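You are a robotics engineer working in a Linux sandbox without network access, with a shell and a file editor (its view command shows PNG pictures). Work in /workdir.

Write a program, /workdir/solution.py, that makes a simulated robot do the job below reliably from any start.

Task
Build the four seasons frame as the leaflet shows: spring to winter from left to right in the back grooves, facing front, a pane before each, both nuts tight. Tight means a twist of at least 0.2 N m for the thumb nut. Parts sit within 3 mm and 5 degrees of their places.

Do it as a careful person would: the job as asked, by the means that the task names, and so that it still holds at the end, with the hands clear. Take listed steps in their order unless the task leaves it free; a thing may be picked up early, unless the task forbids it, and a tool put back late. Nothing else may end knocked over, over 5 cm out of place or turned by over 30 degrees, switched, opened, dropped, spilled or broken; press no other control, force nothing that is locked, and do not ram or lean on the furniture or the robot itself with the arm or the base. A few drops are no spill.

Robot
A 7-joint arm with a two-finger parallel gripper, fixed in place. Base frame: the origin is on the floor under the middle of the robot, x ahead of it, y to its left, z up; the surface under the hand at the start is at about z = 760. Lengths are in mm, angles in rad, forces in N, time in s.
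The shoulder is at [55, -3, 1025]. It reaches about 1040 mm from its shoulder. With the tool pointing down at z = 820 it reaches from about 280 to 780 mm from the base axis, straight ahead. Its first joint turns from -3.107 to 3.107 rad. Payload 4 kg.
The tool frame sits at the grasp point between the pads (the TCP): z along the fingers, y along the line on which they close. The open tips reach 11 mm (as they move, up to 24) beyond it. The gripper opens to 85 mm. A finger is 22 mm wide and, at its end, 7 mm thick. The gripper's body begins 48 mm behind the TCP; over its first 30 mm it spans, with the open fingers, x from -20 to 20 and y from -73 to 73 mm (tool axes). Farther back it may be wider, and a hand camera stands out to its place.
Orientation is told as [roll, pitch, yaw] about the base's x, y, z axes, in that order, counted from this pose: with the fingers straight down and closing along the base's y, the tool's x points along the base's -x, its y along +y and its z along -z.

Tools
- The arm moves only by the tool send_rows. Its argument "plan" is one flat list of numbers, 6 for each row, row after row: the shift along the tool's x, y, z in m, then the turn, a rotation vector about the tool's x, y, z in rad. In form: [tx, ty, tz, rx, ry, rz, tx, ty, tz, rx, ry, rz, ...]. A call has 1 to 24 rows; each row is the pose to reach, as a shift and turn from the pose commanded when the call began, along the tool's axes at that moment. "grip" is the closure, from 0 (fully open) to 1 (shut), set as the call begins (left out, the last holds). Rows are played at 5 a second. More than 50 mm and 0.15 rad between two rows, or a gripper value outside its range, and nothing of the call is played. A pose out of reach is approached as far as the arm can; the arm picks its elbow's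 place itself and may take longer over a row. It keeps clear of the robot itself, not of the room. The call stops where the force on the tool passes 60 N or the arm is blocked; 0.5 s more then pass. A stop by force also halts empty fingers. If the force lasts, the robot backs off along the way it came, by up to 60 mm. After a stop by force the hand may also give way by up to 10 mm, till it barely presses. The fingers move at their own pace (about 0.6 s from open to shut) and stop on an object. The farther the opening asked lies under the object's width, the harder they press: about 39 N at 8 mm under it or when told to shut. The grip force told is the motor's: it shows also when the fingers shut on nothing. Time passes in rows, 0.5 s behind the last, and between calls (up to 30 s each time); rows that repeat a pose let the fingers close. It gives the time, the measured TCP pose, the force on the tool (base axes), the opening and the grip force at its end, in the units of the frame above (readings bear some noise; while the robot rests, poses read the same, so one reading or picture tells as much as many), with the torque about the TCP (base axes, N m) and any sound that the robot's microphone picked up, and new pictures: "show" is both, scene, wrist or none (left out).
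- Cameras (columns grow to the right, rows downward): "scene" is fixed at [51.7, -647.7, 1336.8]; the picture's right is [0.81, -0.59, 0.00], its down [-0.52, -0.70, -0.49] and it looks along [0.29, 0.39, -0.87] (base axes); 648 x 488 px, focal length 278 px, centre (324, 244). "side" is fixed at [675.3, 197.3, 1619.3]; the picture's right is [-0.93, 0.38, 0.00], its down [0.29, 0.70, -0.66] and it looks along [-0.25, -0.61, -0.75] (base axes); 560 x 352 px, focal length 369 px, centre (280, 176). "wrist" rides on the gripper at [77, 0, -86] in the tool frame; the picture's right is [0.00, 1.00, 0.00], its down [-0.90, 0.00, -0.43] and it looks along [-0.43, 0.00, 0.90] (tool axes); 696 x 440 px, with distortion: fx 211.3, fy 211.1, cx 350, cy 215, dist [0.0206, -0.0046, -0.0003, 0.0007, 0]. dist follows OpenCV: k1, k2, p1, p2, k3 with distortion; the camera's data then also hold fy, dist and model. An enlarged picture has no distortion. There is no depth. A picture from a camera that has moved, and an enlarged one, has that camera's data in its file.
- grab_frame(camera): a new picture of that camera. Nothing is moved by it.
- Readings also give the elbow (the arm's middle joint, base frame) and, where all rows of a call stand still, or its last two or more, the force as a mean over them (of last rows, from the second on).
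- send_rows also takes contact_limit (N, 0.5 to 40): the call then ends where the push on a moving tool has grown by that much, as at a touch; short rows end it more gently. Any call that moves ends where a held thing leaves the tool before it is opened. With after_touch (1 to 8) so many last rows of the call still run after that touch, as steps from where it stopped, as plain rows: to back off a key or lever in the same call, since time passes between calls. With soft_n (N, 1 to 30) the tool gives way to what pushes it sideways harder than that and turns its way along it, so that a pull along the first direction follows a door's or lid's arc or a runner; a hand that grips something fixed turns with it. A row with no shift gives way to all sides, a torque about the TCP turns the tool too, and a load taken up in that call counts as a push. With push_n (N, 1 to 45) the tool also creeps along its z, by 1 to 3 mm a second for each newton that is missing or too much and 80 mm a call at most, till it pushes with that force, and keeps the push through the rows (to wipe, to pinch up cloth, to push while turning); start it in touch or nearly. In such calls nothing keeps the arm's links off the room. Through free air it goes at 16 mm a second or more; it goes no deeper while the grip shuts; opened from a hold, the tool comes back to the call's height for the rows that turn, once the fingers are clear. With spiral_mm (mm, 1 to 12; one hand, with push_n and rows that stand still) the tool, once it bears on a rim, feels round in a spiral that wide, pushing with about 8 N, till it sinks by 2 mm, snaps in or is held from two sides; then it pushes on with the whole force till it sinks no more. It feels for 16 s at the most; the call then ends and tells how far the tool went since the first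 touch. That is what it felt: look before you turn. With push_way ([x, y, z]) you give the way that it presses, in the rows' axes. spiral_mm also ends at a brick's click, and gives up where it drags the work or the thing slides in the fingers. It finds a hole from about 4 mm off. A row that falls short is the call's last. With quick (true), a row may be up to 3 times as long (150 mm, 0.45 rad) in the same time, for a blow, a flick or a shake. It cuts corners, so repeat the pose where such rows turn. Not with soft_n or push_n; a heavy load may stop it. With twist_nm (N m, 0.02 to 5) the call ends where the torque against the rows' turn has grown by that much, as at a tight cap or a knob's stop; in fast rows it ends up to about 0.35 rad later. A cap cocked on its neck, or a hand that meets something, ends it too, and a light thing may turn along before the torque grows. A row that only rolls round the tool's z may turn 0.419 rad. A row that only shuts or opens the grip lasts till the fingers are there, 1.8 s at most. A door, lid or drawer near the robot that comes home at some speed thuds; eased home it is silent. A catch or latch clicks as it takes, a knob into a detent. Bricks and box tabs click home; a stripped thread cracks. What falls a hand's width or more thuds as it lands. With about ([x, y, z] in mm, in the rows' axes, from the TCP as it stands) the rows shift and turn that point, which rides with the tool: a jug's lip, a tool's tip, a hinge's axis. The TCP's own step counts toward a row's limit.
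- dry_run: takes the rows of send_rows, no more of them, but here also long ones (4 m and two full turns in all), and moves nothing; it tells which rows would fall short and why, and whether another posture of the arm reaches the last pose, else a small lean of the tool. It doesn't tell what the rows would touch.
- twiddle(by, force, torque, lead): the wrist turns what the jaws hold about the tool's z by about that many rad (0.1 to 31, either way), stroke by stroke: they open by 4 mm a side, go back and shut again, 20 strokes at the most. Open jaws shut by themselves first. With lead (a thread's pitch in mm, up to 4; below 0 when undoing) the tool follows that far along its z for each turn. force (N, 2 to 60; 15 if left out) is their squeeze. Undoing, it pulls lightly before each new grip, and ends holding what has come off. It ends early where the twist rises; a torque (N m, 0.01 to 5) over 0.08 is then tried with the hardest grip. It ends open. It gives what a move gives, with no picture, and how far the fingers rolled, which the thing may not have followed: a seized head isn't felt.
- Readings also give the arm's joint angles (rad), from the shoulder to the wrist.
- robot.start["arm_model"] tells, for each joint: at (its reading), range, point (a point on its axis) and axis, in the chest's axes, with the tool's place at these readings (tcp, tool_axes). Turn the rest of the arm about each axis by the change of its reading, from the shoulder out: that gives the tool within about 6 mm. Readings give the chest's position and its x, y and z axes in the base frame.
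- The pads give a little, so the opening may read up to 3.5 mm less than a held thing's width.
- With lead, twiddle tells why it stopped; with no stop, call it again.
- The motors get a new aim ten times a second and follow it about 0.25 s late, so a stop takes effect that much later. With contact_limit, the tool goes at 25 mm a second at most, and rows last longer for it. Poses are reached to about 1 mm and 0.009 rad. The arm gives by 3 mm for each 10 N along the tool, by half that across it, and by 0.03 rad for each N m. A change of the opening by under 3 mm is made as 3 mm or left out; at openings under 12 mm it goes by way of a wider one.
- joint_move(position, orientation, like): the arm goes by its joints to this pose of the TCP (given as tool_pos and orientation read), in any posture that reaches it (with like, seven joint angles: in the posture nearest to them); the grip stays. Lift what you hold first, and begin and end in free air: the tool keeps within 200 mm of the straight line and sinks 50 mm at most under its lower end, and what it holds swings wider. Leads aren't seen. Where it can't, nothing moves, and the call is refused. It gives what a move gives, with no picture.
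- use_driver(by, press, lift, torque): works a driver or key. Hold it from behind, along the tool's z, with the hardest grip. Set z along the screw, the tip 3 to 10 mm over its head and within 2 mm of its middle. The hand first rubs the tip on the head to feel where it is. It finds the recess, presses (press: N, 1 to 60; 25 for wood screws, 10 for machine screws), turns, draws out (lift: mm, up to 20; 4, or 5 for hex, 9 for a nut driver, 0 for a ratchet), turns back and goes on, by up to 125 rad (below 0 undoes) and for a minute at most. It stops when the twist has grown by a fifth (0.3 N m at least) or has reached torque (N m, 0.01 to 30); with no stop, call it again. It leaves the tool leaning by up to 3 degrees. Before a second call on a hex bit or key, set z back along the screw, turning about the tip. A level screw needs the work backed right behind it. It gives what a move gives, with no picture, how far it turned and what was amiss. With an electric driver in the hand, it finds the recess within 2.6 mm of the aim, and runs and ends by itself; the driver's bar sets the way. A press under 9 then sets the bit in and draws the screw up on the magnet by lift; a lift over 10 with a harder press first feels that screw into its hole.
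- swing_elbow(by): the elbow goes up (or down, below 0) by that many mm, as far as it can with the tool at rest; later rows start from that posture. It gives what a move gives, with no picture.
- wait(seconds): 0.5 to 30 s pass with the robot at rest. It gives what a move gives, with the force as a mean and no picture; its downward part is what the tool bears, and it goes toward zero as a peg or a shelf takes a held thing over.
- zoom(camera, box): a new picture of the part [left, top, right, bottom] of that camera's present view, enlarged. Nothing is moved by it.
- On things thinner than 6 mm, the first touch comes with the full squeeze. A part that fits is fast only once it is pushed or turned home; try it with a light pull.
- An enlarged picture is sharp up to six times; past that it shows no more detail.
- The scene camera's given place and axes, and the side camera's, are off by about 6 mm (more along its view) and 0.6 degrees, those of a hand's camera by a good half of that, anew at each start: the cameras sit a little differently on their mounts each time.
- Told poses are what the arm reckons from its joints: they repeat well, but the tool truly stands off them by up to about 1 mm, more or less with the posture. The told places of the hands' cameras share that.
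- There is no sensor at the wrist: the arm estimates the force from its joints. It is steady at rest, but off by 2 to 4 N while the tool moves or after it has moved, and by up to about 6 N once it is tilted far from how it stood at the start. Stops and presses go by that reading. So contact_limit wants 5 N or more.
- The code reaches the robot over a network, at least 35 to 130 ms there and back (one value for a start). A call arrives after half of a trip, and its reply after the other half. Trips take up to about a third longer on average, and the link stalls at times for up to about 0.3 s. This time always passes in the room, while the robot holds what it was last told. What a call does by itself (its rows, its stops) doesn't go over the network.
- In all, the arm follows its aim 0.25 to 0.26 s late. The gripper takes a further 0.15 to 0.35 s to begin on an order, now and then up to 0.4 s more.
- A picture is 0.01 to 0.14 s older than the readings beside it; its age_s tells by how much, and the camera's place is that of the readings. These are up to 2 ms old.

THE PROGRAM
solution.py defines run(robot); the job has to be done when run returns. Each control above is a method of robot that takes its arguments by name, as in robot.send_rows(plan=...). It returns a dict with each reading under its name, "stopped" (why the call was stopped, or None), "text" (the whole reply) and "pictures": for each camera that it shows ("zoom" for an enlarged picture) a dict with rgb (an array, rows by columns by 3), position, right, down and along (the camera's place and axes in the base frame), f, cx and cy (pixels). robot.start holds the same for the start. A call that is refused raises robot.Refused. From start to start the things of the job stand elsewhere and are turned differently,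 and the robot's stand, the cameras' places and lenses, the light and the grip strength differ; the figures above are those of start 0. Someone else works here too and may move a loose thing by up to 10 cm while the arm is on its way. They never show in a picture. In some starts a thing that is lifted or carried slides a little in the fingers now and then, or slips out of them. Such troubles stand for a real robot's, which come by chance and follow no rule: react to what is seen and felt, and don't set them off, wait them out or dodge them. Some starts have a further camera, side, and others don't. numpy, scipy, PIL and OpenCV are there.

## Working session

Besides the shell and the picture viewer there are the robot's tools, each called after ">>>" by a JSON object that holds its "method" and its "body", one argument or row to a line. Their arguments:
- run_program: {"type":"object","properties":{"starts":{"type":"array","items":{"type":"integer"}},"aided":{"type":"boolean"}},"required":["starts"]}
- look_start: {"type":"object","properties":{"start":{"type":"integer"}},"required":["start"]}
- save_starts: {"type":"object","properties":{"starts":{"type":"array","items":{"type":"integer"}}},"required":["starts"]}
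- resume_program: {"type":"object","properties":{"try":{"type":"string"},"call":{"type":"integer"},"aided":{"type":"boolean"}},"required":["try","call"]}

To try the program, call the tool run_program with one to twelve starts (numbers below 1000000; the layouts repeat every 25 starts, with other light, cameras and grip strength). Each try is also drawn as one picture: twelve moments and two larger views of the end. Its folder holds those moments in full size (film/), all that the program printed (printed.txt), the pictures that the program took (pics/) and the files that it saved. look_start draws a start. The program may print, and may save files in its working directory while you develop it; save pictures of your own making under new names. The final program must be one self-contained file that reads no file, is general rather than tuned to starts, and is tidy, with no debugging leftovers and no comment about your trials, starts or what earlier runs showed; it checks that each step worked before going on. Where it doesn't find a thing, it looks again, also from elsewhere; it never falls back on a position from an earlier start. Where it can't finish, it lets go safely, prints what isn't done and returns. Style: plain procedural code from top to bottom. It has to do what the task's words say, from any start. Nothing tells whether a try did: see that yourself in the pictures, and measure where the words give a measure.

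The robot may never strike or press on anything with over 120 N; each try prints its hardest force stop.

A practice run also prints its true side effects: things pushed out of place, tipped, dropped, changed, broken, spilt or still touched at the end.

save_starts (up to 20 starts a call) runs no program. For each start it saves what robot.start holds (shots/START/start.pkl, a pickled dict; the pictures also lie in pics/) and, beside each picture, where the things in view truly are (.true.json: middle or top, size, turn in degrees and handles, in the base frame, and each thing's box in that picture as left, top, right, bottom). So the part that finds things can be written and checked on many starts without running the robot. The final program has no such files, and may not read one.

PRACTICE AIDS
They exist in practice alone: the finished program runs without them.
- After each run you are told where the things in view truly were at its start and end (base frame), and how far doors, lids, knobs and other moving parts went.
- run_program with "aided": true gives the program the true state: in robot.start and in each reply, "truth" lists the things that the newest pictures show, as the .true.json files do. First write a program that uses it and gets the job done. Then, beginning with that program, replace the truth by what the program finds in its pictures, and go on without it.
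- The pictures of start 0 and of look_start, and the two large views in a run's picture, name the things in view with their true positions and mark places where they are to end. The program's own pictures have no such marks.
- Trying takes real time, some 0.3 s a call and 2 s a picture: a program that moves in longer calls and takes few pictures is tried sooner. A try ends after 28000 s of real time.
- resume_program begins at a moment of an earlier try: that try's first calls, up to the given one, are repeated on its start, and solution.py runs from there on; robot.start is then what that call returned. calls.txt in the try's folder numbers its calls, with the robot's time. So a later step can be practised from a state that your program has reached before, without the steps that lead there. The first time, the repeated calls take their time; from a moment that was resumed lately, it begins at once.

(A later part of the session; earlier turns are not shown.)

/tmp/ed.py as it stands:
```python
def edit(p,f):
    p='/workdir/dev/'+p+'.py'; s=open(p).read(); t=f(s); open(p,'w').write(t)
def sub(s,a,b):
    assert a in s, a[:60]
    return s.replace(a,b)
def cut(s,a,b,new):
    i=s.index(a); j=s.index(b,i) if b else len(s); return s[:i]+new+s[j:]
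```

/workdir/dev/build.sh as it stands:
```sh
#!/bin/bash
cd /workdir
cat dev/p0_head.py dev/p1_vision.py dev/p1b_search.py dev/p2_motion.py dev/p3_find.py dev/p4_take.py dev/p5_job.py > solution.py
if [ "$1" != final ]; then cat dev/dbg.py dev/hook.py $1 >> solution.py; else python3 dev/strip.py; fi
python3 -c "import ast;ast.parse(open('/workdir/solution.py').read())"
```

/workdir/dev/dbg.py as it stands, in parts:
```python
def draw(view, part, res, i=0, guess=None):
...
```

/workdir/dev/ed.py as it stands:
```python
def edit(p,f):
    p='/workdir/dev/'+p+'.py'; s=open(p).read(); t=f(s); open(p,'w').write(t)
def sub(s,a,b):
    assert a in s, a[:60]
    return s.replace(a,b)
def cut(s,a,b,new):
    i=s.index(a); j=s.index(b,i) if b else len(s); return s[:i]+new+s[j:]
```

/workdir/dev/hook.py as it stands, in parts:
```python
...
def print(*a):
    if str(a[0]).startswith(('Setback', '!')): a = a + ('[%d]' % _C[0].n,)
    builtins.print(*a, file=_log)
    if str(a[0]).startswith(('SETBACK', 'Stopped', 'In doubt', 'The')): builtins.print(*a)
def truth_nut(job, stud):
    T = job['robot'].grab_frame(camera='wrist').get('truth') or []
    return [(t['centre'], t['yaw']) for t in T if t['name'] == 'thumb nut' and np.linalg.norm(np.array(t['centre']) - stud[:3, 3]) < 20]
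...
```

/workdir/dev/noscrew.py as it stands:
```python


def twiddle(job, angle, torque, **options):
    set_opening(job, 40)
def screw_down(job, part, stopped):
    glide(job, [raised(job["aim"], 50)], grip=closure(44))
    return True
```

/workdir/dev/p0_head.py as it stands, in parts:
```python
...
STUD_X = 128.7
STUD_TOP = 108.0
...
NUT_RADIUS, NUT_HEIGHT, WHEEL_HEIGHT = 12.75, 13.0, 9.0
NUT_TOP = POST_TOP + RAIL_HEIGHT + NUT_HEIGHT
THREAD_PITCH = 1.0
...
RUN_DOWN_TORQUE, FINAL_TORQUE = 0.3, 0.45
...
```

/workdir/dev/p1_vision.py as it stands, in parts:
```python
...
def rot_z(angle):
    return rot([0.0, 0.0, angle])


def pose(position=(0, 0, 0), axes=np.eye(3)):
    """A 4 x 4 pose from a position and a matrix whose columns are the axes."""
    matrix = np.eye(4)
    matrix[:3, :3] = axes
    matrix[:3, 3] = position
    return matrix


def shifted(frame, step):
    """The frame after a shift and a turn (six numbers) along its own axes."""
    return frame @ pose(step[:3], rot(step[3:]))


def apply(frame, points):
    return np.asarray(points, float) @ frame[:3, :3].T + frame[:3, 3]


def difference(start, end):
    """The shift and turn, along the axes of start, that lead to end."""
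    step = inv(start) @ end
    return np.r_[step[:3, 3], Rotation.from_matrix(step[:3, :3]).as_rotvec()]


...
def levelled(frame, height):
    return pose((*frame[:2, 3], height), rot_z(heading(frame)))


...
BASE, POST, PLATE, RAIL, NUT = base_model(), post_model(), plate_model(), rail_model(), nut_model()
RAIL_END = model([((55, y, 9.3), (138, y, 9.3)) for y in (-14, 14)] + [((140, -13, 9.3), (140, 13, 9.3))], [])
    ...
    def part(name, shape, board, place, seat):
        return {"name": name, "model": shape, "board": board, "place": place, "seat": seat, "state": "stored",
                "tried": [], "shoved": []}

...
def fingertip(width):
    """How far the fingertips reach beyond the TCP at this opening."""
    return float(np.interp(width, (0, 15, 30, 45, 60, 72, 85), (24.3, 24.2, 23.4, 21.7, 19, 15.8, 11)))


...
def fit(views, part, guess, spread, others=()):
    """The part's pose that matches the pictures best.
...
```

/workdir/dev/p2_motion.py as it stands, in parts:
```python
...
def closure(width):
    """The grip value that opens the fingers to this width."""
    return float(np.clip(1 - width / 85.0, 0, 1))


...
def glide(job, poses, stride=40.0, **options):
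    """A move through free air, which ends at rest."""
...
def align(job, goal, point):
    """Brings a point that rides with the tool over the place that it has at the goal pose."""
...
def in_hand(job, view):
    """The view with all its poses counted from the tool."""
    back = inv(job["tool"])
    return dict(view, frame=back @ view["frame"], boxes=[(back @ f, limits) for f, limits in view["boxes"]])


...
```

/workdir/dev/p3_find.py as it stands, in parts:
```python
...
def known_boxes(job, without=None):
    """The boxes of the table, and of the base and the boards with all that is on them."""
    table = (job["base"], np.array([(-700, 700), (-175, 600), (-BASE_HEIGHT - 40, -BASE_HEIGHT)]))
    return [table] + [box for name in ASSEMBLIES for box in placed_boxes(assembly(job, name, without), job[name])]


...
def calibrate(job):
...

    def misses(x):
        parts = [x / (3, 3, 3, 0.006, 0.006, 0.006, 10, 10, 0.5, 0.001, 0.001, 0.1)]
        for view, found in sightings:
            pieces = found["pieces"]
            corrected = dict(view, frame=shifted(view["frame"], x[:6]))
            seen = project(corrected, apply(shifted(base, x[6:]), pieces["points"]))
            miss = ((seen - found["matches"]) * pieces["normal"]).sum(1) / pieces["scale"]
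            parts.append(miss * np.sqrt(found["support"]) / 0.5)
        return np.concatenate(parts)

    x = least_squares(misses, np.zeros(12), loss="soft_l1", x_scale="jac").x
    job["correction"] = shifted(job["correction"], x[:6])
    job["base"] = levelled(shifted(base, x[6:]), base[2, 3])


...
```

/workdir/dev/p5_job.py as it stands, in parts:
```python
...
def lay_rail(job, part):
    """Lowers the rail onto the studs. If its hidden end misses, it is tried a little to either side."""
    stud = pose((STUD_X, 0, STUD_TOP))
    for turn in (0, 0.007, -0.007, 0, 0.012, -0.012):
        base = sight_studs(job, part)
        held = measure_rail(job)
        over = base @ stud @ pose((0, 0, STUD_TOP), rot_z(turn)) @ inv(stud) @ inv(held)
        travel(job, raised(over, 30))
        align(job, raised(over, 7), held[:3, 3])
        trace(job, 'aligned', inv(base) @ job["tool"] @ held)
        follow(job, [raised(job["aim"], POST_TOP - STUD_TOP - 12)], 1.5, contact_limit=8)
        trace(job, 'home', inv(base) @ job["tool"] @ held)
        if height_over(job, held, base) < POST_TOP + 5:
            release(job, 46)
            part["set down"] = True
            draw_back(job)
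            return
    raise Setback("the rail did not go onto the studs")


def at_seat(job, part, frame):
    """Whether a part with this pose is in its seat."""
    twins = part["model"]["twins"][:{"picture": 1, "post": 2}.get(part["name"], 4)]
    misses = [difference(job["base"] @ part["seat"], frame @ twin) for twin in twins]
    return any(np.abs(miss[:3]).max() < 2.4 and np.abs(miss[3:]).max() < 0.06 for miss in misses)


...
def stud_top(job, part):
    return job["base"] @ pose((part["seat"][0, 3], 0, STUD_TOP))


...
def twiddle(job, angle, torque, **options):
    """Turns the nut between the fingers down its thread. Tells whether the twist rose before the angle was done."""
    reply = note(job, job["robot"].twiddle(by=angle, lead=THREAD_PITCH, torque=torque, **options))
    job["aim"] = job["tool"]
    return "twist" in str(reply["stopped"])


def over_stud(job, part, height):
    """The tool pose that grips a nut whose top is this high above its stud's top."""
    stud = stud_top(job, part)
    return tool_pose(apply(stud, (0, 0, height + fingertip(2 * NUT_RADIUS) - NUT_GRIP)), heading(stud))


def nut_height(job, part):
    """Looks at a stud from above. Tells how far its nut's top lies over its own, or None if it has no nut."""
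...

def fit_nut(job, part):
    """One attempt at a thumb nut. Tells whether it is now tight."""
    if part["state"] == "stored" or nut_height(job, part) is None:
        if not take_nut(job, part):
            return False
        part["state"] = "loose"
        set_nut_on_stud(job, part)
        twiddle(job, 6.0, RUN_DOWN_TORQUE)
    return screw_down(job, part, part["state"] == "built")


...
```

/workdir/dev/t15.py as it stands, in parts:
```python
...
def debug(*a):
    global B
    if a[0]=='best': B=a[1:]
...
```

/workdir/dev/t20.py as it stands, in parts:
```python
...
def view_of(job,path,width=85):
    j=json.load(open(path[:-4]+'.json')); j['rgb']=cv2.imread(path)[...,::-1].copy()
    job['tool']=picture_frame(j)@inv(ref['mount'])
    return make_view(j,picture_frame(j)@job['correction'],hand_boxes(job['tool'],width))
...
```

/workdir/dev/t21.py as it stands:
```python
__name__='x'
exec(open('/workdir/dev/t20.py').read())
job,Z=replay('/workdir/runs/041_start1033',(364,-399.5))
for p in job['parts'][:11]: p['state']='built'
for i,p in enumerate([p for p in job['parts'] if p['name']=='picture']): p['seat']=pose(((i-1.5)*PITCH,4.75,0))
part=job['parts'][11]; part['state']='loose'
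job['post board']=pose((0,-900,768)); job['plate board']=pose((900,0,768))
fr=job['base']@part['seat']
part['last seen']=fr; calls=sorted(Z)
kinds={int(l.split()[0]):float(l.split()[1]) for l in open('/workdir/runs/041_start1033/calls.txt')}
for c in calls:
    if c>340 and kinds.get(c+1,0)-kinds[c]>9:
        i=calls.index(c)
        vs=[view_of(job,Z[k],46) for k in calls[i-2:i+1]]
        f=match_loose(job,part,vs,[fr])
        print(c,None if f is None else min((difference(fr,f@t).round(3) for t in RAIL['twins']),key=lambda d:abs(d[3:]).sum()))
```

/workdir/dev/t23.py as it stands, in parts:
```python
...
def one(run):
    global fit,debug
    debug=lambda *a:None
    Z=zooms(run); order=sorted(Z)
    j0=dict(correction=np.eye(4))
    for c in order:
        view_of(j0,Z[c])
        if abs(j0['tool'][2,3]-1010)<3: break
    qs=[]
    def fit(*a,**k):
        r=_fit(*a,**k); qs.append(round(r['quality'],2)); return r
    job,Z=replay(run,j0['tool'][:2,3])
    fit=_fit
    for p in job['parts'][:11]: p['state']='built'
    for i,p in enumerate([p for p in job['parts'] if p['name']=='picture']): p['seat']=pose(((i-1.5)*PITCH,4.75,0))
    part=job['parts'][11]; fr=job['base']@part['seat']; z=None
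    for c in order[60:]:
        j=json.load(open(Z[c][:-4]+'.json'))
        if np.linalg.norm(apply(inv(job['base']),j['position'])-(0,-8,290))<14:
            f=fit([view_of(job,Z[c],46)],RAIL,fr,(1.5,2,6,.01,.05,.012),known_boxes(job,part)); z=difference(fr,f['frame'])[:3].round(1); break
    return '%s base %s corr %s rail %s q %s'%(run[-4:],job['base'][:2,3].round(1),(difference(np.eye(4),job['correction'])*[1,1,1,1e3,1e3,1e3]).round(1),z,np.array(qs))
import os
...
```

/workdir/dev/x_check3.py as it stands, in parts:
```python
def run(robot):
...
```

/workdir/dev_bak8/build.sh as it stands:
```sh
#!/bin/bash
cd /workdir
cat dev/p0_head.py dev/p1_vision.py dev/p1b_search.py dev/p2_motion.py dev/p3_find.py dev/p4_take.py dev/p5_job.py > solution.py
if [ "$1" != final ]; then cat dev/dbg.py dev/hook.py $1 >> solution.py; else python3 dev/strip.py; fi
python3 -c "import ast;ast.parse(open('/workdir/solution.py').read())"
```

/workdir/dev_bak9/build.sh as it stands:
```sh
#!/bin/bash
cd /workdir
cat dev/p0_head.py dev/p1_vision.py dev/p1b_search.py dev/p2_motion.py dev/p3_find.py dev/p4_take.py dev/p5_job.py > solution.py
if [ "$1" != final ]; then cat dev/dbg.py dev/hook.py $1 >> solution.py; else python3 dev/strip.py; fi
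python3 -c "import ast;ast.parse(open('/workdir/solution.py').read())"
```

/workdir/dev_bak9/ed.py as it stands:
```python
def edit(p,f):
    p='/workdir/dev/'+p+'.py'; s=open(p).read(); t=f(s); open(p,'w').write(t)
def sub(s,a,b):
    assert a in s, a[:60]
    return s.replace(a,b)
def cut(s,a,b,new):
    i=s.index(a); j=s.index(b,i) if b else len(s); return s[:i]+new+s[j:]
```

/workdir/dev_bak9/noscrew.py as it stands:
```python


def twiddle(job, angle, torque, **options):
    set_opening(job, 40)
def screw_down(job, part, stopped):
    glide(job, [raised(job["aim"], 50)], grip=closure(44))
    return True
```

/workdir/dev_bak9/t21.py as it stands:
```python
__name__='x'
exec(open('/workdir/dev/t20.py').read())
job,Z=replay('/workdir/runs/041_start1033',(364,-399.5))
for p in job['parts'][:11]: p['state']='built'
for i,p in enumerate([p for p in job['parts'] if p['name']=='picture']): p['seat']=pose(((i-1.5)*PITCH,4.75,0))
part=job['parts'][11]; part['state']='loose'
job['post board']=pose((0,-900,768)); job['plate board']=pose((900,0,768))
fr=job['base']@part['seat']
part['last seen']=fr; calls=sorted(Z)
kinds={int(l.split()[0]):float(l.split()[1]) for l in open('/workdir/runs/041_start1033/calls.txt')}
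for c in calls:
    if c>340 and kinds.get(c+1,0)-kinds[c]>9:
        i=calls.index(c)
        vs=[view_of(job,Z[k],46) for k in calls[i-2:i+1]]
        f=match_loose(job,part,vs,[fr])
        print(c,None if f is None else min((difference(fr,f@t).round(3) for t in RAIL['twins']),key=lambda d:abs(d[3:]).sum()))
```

```bash
cd /workdir && python - <<'E'
import sys; sys.path.insert(0,'dev')
from ed import *
def f(s):
    s=cut(s,'def screw_down(','def fit_nut(','''def screw_down(job, part, stopped):
    """Turns the nut on a stud down until it bears on the rail, then tightens it. Tells whether that worked.

    Each of the two stages ends when the twist rises, or when the fingers roll over a nut that sinks no more.
    """
    stages, last = [(31.0, RUN_DOWN_TORQUE), (2 * np.pi, FINAL_TORQUE, 60)], np.inf
    for _ in range(10):
        height = nut_height(job, part)
        debug('nut yaw', truth_nut(job, stud_top(job, part)), stopped, len(stages))
        if height is None:
            return False
        if height < NUT_TOP - STUD_TOP + 3 and (stopped or height > last - THREAD_PITCH / 2):
            del stages[0]
        if not stages:
            return True
        glide(job, [over_stud(job, part, height + 8)], 15, grip=closure(36))
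        align(job, over_stud(job, part, height), (0, 0, fingertip(2 * NUT_RADIUS)))
        stopped, last = twiddle(job, *stages[0]), height
    return False


''')
    s=sub(s,'def twiddle(job, angle, torque, **options):','def twiddle(job, angle, torque, force=15):')
    s=sub(s,'torque=torque, **options))','torque=torque, force=force))')
    s=sub(s,'''    """Whether a part with this pose is in its seat."""''','''    """Whether a part seen with this pose is in its seat. It can stick above it, but only seem to lie below it."""''')
    s=sub(s,'''    return any(np.abs(miss[:3]).max() < 2.4 and np.abs(miss[3:]).max() < 0.06 for miss in misses)''','''    return any(np.abs(miss[:2]).max() < 2.4 and -8 < miss[2] < 2.4 and np.abs(miss[3:]).max() < 0.06 for miss in misses)''')
    return s
edit('p5_job',f)
def g(s):
    s=sub(s,'''    def misses(x):
        parts = [x / (3, 3, 3, 0.006, 0.006, 0.006, 10, 10, 0.5, 0.001, 0.001, 0.1)]''','''    def placed(x):
        return base @ pose((x[6], x[7], 0), rot_z(x[8]))

    def misses(x):
        parts = [x / (3, 3, 3, 0.006, 0.006, 0.006, 10, 10, 0.1)]''')
    s=sub(s,'apply(shifted(base, x[6:]), pieces["points"])','apply(placed(x), pieces["points"])')
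    s=sub(s,'job["base"] = levelled(shifted(base, x[6:]), base[2, 3])','job["base"] = placed(x)')
    return s
edit('p3_find',g)
E
sed -i 's/def twiddle(job, angle, torque, \*\*options)/def twiddle(job, angle, torque, force=15)/' dev/noscrew.py
python - <<'E'
s=open('/workdir/dev/t23.py').read()
s=s.replace("z=None","z=[]").replace("z=difference(fr,f['frame'])[:3].round(1); break","z.append((round(float(f['quality']),2),)+tuple((difference(fr,f['frame'])[[2,4]]*[1,100]).round(1).tolist())+(bool(f['quality']>.35 and at_seat(job,part,f['frame'])),))")
s=s.replace("return '%s base %s corr %s rail %s q %s'%(run[-4:],job['base'][:2,3].round(1),(difference(np.eye(4),job['correction'])*[1,1,1,1e3,1e3,1e3]).round(1),z,np.array(qs))","return '%s %s'%(run[-4:],z)")
open('/workdir/dev/t26.py','w').write(s)
E
python dev/t26.py
```

```text
Traceback (most recent call last):
  File "/workdir/dev/t26.py", line 27, in <module>
    for run in sorted(glob.glob('/workdir/runs/03[25]_*')+glob.glob('/workdir/runs/041_*')): print(one(run),flush=True)
                                                                                                   ~~~^^^^^
  File "/workdir/dev/t26.py", line 16, in one
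    job,Z=replay(run,j0['tool'][:2,3])
          ~~~~~~^^^^^^^^^^^^^^^^^^^^^^
  File "<string>", line 21, in replay
  File "<string>", line 971, in calibrate
  File "<string>", line 962, in misses
ValueError: operands could not be broadcast together with shapes (12,) (9,) 
```

```bash
cd /workdir && sed -i 's/least_squares(misses, np.zeros(12)/least_squares(misses, np.zeros(9)/' dev/p3_find.py && python dev/t26.py && python dev/t21.py 2>&1 | paste - - | cut -c1-150
```

```text
1000 [(0.88, -0.6, 0.1, True)]
1001 [(0.88, -0.8, -0.0, True)]
1002 [(0.95, -0.4, 0.0, True)]
1003 [(0.86, -0.1, 0.2, True)]
1004 [(0.79, -0.6, -0.2, True)]
1005 [(0.81, 0.1, 0.5, True)]
1006 [(0.84, -1.0, 0.5, True)]
1007 [(0.81, -0.0, -0.1, True)]
1008 [(0.88, -0.4, 0.3, True)]
1009 [(0.88, -0.4, -0.5, True)]
1010 [(0.78, -1.0, -0.3, True)]
1011 [(0.81, -1.4, 0.2, True)]
1012 [(0.93, -0.7, 0.1, True)]
1013 [(0.87, -0.7, 0.1, True)]
1014 [(0.88, -0.9, 0.3, True)]
1015 [(0.78, -0.9, 0.3, True)]
1016 [(0.8, -0.6, 0.4, True)]
1017 [(0.85, -0.6, -0.0, True)]
1018 [(0.81, -1.3, 0.7, True)]
1019 [(0.8, -4.8, -2.1, True)]
1020 [(0.83, -0.1, -0.1, True)]
1021 [(0.95, -0.7, 0.0, True)]
1022 [(0.78, -0.7, 0.4, True)]
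1023 [(0.89, -0.7, 0.2, True)]
1024 [(0.94, 0.3, -0.1, True)]
1025 [(0.85, -0.9, 0.2, True)]
1026 [(0.8, -2.5, 0.0, True)]
1027 [(0.94, -0.2, 0.2, True)]
1028 [(0.89, -0.9, 0.2, True)]
1029 [(0.83, -1.1, 0.1, True)]
1030 [(0.82, -0.6, 0.3, True)]
1031 [(0.87, -0.1, 0.4, True)]
1032 [(0.87, -0.4, 0.2, True)]
1033 [(0.82, -2.2, 0.3, True), (0.78, -2.2, 0.3, True), (0.79, -2.3, 0.3, True), (0.8, -2.4, 0.8, True), (0.79, 8.6, 8.2, False), (0.61, 4.4, 4.2, False), (0.81, 8.5, 8.0, False), (0.74, 8.4, 8.1, False), (0.69, 6.4, 6.8, False)]
1034 [(0.8, -0.4, 0.0, True)]
1035 [(0.95, -1.1, -0.0, True)]
  # best 0.5 264 32.3	349 [-2.097  0.282  0.955  0.405  0.001 -0.   ]
  # best 0.48 199 22.7	373 [329.264   7.593 -93.029   0.053   0.043   1.501]
  # best 0.46 262 25.3	397 [-0.402 -0.579 -1.388  0.226  0.004 -0.001]
  # best 0.49 212 24.4	422 [328.809   9.788 -94.433   0.049   0.046   1.502]
  # best 0.48 212 23.5	461 [327.681   7.251 -94.023   0.045   0.037   1.505]
  # best 0.52 255 36.3	487 [-2.43   1.382  1.193  0.41   0.    -0.004]
  # best 0.48 214 22.9	511 [328.921   5.864 -93.494   0.051   0.044   1.506]
  # best 0.52 259 36.4	537 [ 0.798  1.041  1.197  0.409  0.001 -0.006]
  # best 0.49 196 22.7	561 [329.726   7.749 -93.706   0.051   0.046   1.495]
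  # best 0.55 264 43.6	593 [-0.491 -1.612 10.994  0.427  0.069 -0.002]
  # best 0.55 265 44.4	653 [-0.636 -1.978 10.78   0.429  0.07   0.001]
  # best 0.53 17 2.5	679 None
  # best 0.49 266 31.2	703 [-0.424 -1.07  10.931  0.424  0.069 -0.008]
  # best 0.53 261 38.9	761 [-0.528 -2.301 11.623  0.424  0.078  0.003]
  # best 0.47 212 21.7	787 [329.407   7.113 -93.75    0.049   0.044   1.507]
```

```bash
cd /workdir && awk 'NR>=560 && NR<=660 {printf "%s:%s:%s ", $1,$2,substr($4,1,1)}' runs/041_start1033/calls.txt
```

```text
560:990.6:s 561:990.7:z 562:1003.8:s 563:1006.4:s 564:1007.6:s 565:1008.8:s 566:1010.0:s 567:1014.9:s 568:1015.0:z 569:1017.3:s 570:1017.4:z 571:1017.7:z 572:1019.7:s 573:1020.9:s 574:1023.6:s 575:1026.1:s 576:1026.2:z 577:1028.4:s 578:1028.6:z 579:1028.8:z 580:1030.8:s 581:1032.1:s 582:1036.8:s 583:1038.0:s 584:1039.2:s 585:1040.0:s 586:1044.5:s 587:1044.6:z 588:1046.9:s 589:1047.0:z 590:1049.1:s 591:1049.2:z 592:1051.3:s 593:1051.4:z 594:1066.8:s 595:1069.5:s 596:1070.7:s 597:1071.5:s 598:1072.8:s 599:1078.3:s 600:1083.3:s 601:1083.4:z 602:1087.7:s 603:1088.7:s 604:1089.9:s 605:1090.0:z 606:1092.0:s 607:1094.0:s 608:1095.0:s 609:1096.1:s 610:1097.3:s 611:1098.6:s 612:1100.0:s 613:1106.0:s 614:1107.2:s 615:1107.3:z 616:1109.4:s 617:1109.5:z 618:1111.6:s 619:1111.7:z 620:1115.6:s 621:1118.2:s 622:1119.4:s 623:1121.2:s 624:1122.4:s 625:1127.2:s 626:1127.4:z 627:1129.6:s 628:1129.7:z 629:1130.0:z 630:1132.0:s 631:1133.2:s 632:1134.3:s 633:1135.3:s 634:1138.1:s 635:1140.5:s 636:1140.7:z 637:1142.9:s 638:1143.0:z 639:1143.3:z 640:1145.3:s 641:1146.5:s 642:1151.3:s 643:1152.7:s 644:1153.9:s 645:1154.8:s 646:1159.3:s 647:1159.4:z 648:1161.7:s 649:1161.9:z 650:1163.9:s 651:1164.0:z 652:1166.1:s 653:1166.2:z 654:1181.3:s 655:1183.9:s 656:1185.2:s 657:1186.0:s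 658:1187.2:s 659:1192.8:s 660:1197.6:s 
```

```bash
cd /workdir && sed '/^for c in calls/,$d' dev/t21.py > dev/t27.py && cat >> dev/t27.py <<'E'
b0=job['base']
trip=[c for c in calls if c>330 and c+2 in Z and c+3 in Z]
for c in trip:
    vs=[]
    for k in (c,c+2):
        v=view_of(job,Z[k],28)
        cover=[(job['tool'],np.array([[-150,150],[-17,17],[0,22.]]))]
        vs.append(dict(v,boxes=v['boxes']+cover))
    job['base']=b0
    f=fit(vs,BASE,b0,(1,1,.3,.001,.001,.008),known_boxes(job))
    v=in_hand(job,view_of(job,Z[c+3],28))
    g=max((fit([v],RAIL_END,pose((dx,0,z),np.diag([1.,-1,-1])),(5,.6,4,.002,.08,.004)) for dx in (-45,-35) for z in (10,18)),key=evidence)
    print(c,round(f['quality'],2),f['count'],(difference(b0,f['frame'])*[1,1,1,1e3,1e3,1e3]).round(1),'| rail',round(g['quality'],2),(difference(pose(axes=np.diag([1.,-1,-1])),g['frame'])*[1,1,1,1e3,1e3,1e3]).round(1))
    if c==576: cv2.imwrite('/tmp/a.png',np.vstack([np.hstack([draw(w,BASE,f,i)[...,::-1] for i,w in enumerate(vs)]),np.hstack([draw(v,RAIL_END,g,0)[...,::-1],cv2.imread(Z[587])])]))
E
python dev/t27.py; grep -n "USUAL_GRIPS" -A5 dev/p0_head.py dev/p4_take.py | head -30
```

```text
332 0.41 45 [-0.6  0.4 -0.3  0.3 -0.2 -3.3] | rail 0.77 [-37.9  -0.3 -23.3   0.1   7.4  -0. ]
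380 0.37 47 [-0.5  0.3 -0.4  0.4 -0.3 -2.1] | rail 0.78 [-37.   -0.3 -21.6   0.    3.1   0.6]
429 0.35 48 [-0.5  0.3 -0.4  0.4 -0.1 -2.4] | rail 0.82 [-38.2  -0.4 -19.2   0.    1.9   2.4]
468 0.39 42 [-0.7  0.5 -0.3  0.3 -0.2 -3.5] | rail 0.79 [-38.1  -0.4 -20.2   0.    2.8  -0.5]
518 0.35 53 [-0.4 -0.  -0.4  0.4 -0.3 -2.2] | rail 0.82 [-38.6  -0.4 -20.    0.1   1.6   1.6]
568 0.39 44 [-0.7  0.4 -0.4  0.3 -0.2 -1. ] | rail 0.83 [-37.2  -0.4 -19.2   0.    0.6   1.3]
576 0.38 56 [-0.4  0.1 -0.4  0.3 -0.4 -3.6] | rail 0.83 [-37.2  -0.4 -18.9   0.    9.9   0.7]
626 0.36 56 [-0.7  0.  -0.4  0.4 -0.3 -0.1] | rail 0.83 [-37.6  -0.4 -19.6   0.    3.7   1.4]
636 0.37 45 [-0.9  0.4 -0.4  0.3 -0.1 -4.5] | rail 0.83 [-37.6  -0.4 -19.4   0.    8.6   1.1]
686 0.31 52 [-0.5  0.2 -0.4  0.5  0.  -3. ] | rail 0.82 [-37.4  -0.4 -20.    0.    0.2  -0.4]
736 0.38 43 [-0.8  0.3 -0.4  0.3 -0.2 -1.8] | rail 0.83 [-37.8  -0.3 -19.8   0.    3.1  -0.6]
744 0.3 47 [-0.6  0.1 -0.4  0.5  0.1 -1.1] | rail 0.82 [-37.8  -0.4 -19.5   0.    9.    0. ]
794 0.32 49 [-0.8  0.  -0.4  0.4 -0.1 -1.9] | rail 0.83 [-38.4  -0.4 -19.4   0.    2.9   1.1]
dev/p0_head.py:36:USUAL_GRIPS = {"post": ((0, 0, POST_LENGTH - 32), 14), "picture": ((0, 0, PLATE_HEIGHT - 33), 3),
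dev/p0_head.py-37-               "pane": ((0, 0, PLATE_HEIGHT - 30), 3), "rail": ((38, 0, -3), RAIL_WIDTH)}
dev/p0_head.py-38-BOARD_HEIGHT = 8.0
dev/p0_head.py-39-HOLDER_HEIGHT = 16.0
dev/p0_head.py-40-CARRY_Z = TABLE_Z + 157
dev/p0_head.py-41-# The colour of each picture's tree, as a share of its white border's.
--
dev/p4_take.py:34:    point, width = USUAL_GRIPS[part["name"]]
dev/p4_take.py-35-    azimuth = heading(frame) + np.pi * (abs(wrap(heading(frame) - bearing(frame))) > 2.5)
dev/p4_take.py-36-    for lift, reach in product((0, 4.5), (EASY_REACH, FULL_REACH)):
dev/p4_take.py-37-        tools = [raised(t, lift + 6 * abs(t[2, 0])) for t in grasps_from_above(apply(frame, point), azimuth)]
dev/p4_take.py-38-        for tool, cost in zip(tools, grasp_costs(job, tools, width, known_boxes(job), reach)):
dev/p4_take.py-39-            if np.isfinite(cost):
```

View /tmp/a.png

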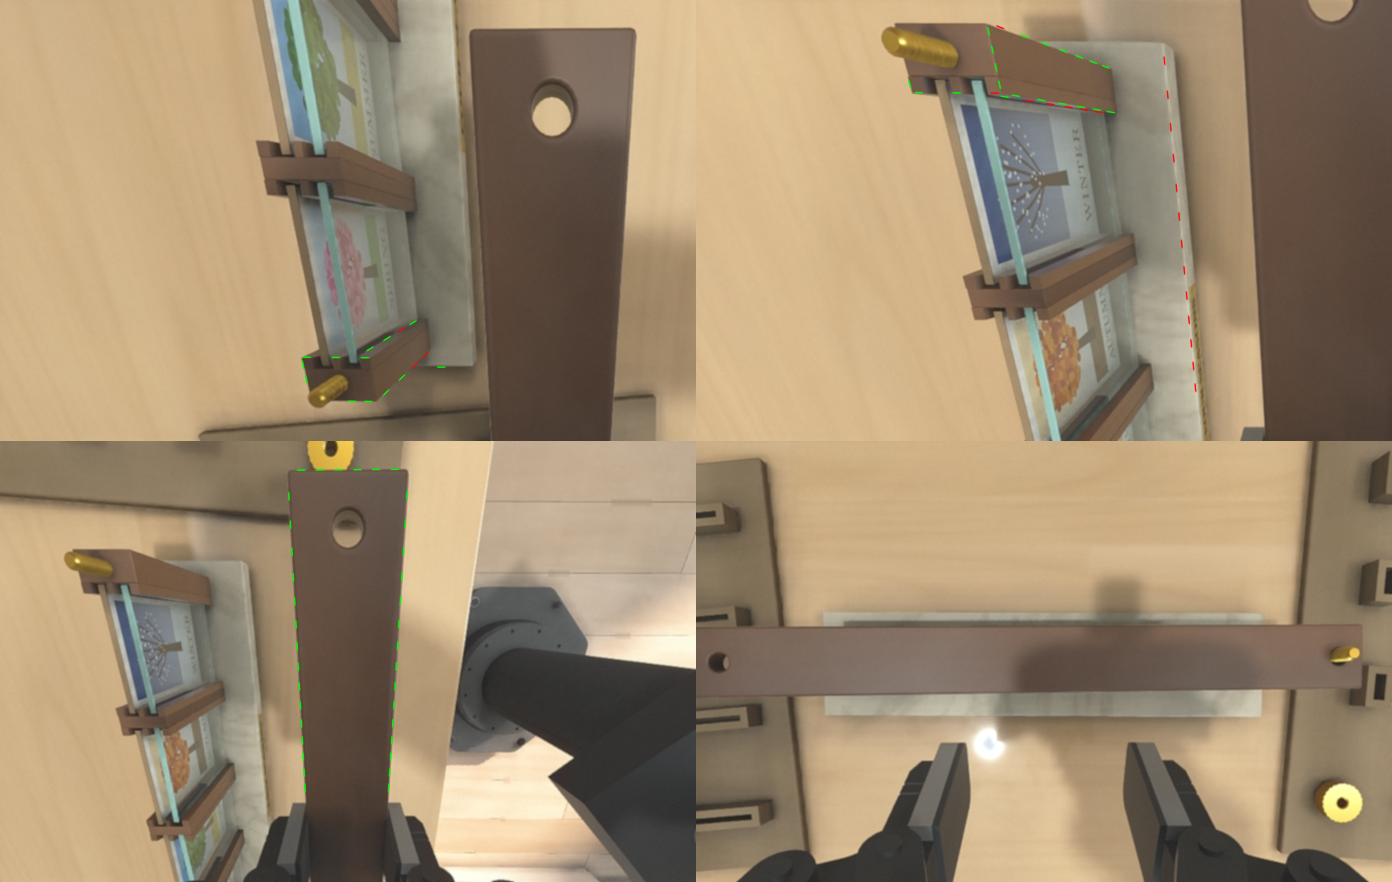

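```bash
cd /workdir && sed -n '/^def kit_parts(/,/^def [a-z_]*(/p' dev/p*.py && python - <<'E'
import sys; sys.path.insert(0,'dev')
from ed import *
def f(s):
    s=sub(s,'''    """Lowers the rail onto the studs. If its hidden end misses, it is tried a little to either side."""
    stud = pose((STUD_X, 0, STUD_TOP))
    for turn in (0, 0.007, -0.007, 0, 0.012, -0.012):
''','''    """Lowers the rail onto the studs. After a miss, its hidden end is tried a little farther along or to the side."""
    stud = pose((STUD_X, 0, STUD_TOP))
    trials = ((0, 0), (-0.3, 0.005), (-0.3, -0.005), (-0.9, 0), (0.6, 0), (0, 0), (0, 0.011), (0, -0.011))
    for _ in trials:
        part["misses"] = part.get("misses", -1) + 1
        shift, turn = trials[part["misses"] % len(trials)]
''')
    s=sub(s,'pose((0, 0, STUD_TOP), rot_z(turn))','pose((shift, 0, STUD_TOP), rot_z(turn))')
    return s
edit('p5_job',f)
E
bash dev/build.sh
```

```text
def kit_parts():
    """The loose parts in the leaflet's order, each with its place on its board and its seat in the frame."""
    def part(name, shape, board, place, seat):
        return {"name": name, "model": shape, "board": board, "place": place, "seat": seat, "state": "stored",
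                "tried": [], "shoved": []}

    rows = (-100, -34, 32, 98)
    parts = [part("post", POST, "post board", pose((-55, y, 2)) @ QUARTER_TURN, pose((x, 0, -TENON)) @ QUARTER_TURN)
             for y, x in zip((-30, 38, 106), MORTISES)]
    parts += [part("picture", PLATE, "plate board", pose((48, y, 0)), None) for y in rows]
    parts += [part("pane", PLATE, "plate board", pose((-48, y, 0)), pose((x, -GROOVE_Y, 0)))
              for y, x in zip(rows, BAYS[::-1])]
    parts.append(part("rail", RAIL, "post board", pose((55, 0, 8)) @ QUARTER_TURN, pose((0, 0, POST_TOP))))
    return parts + [part("nut", NUT, None, None, pose((x, 0, NUT_TOP))) for x in (STUD_X, -STUD_X)]


def bulk_points(shape):
```

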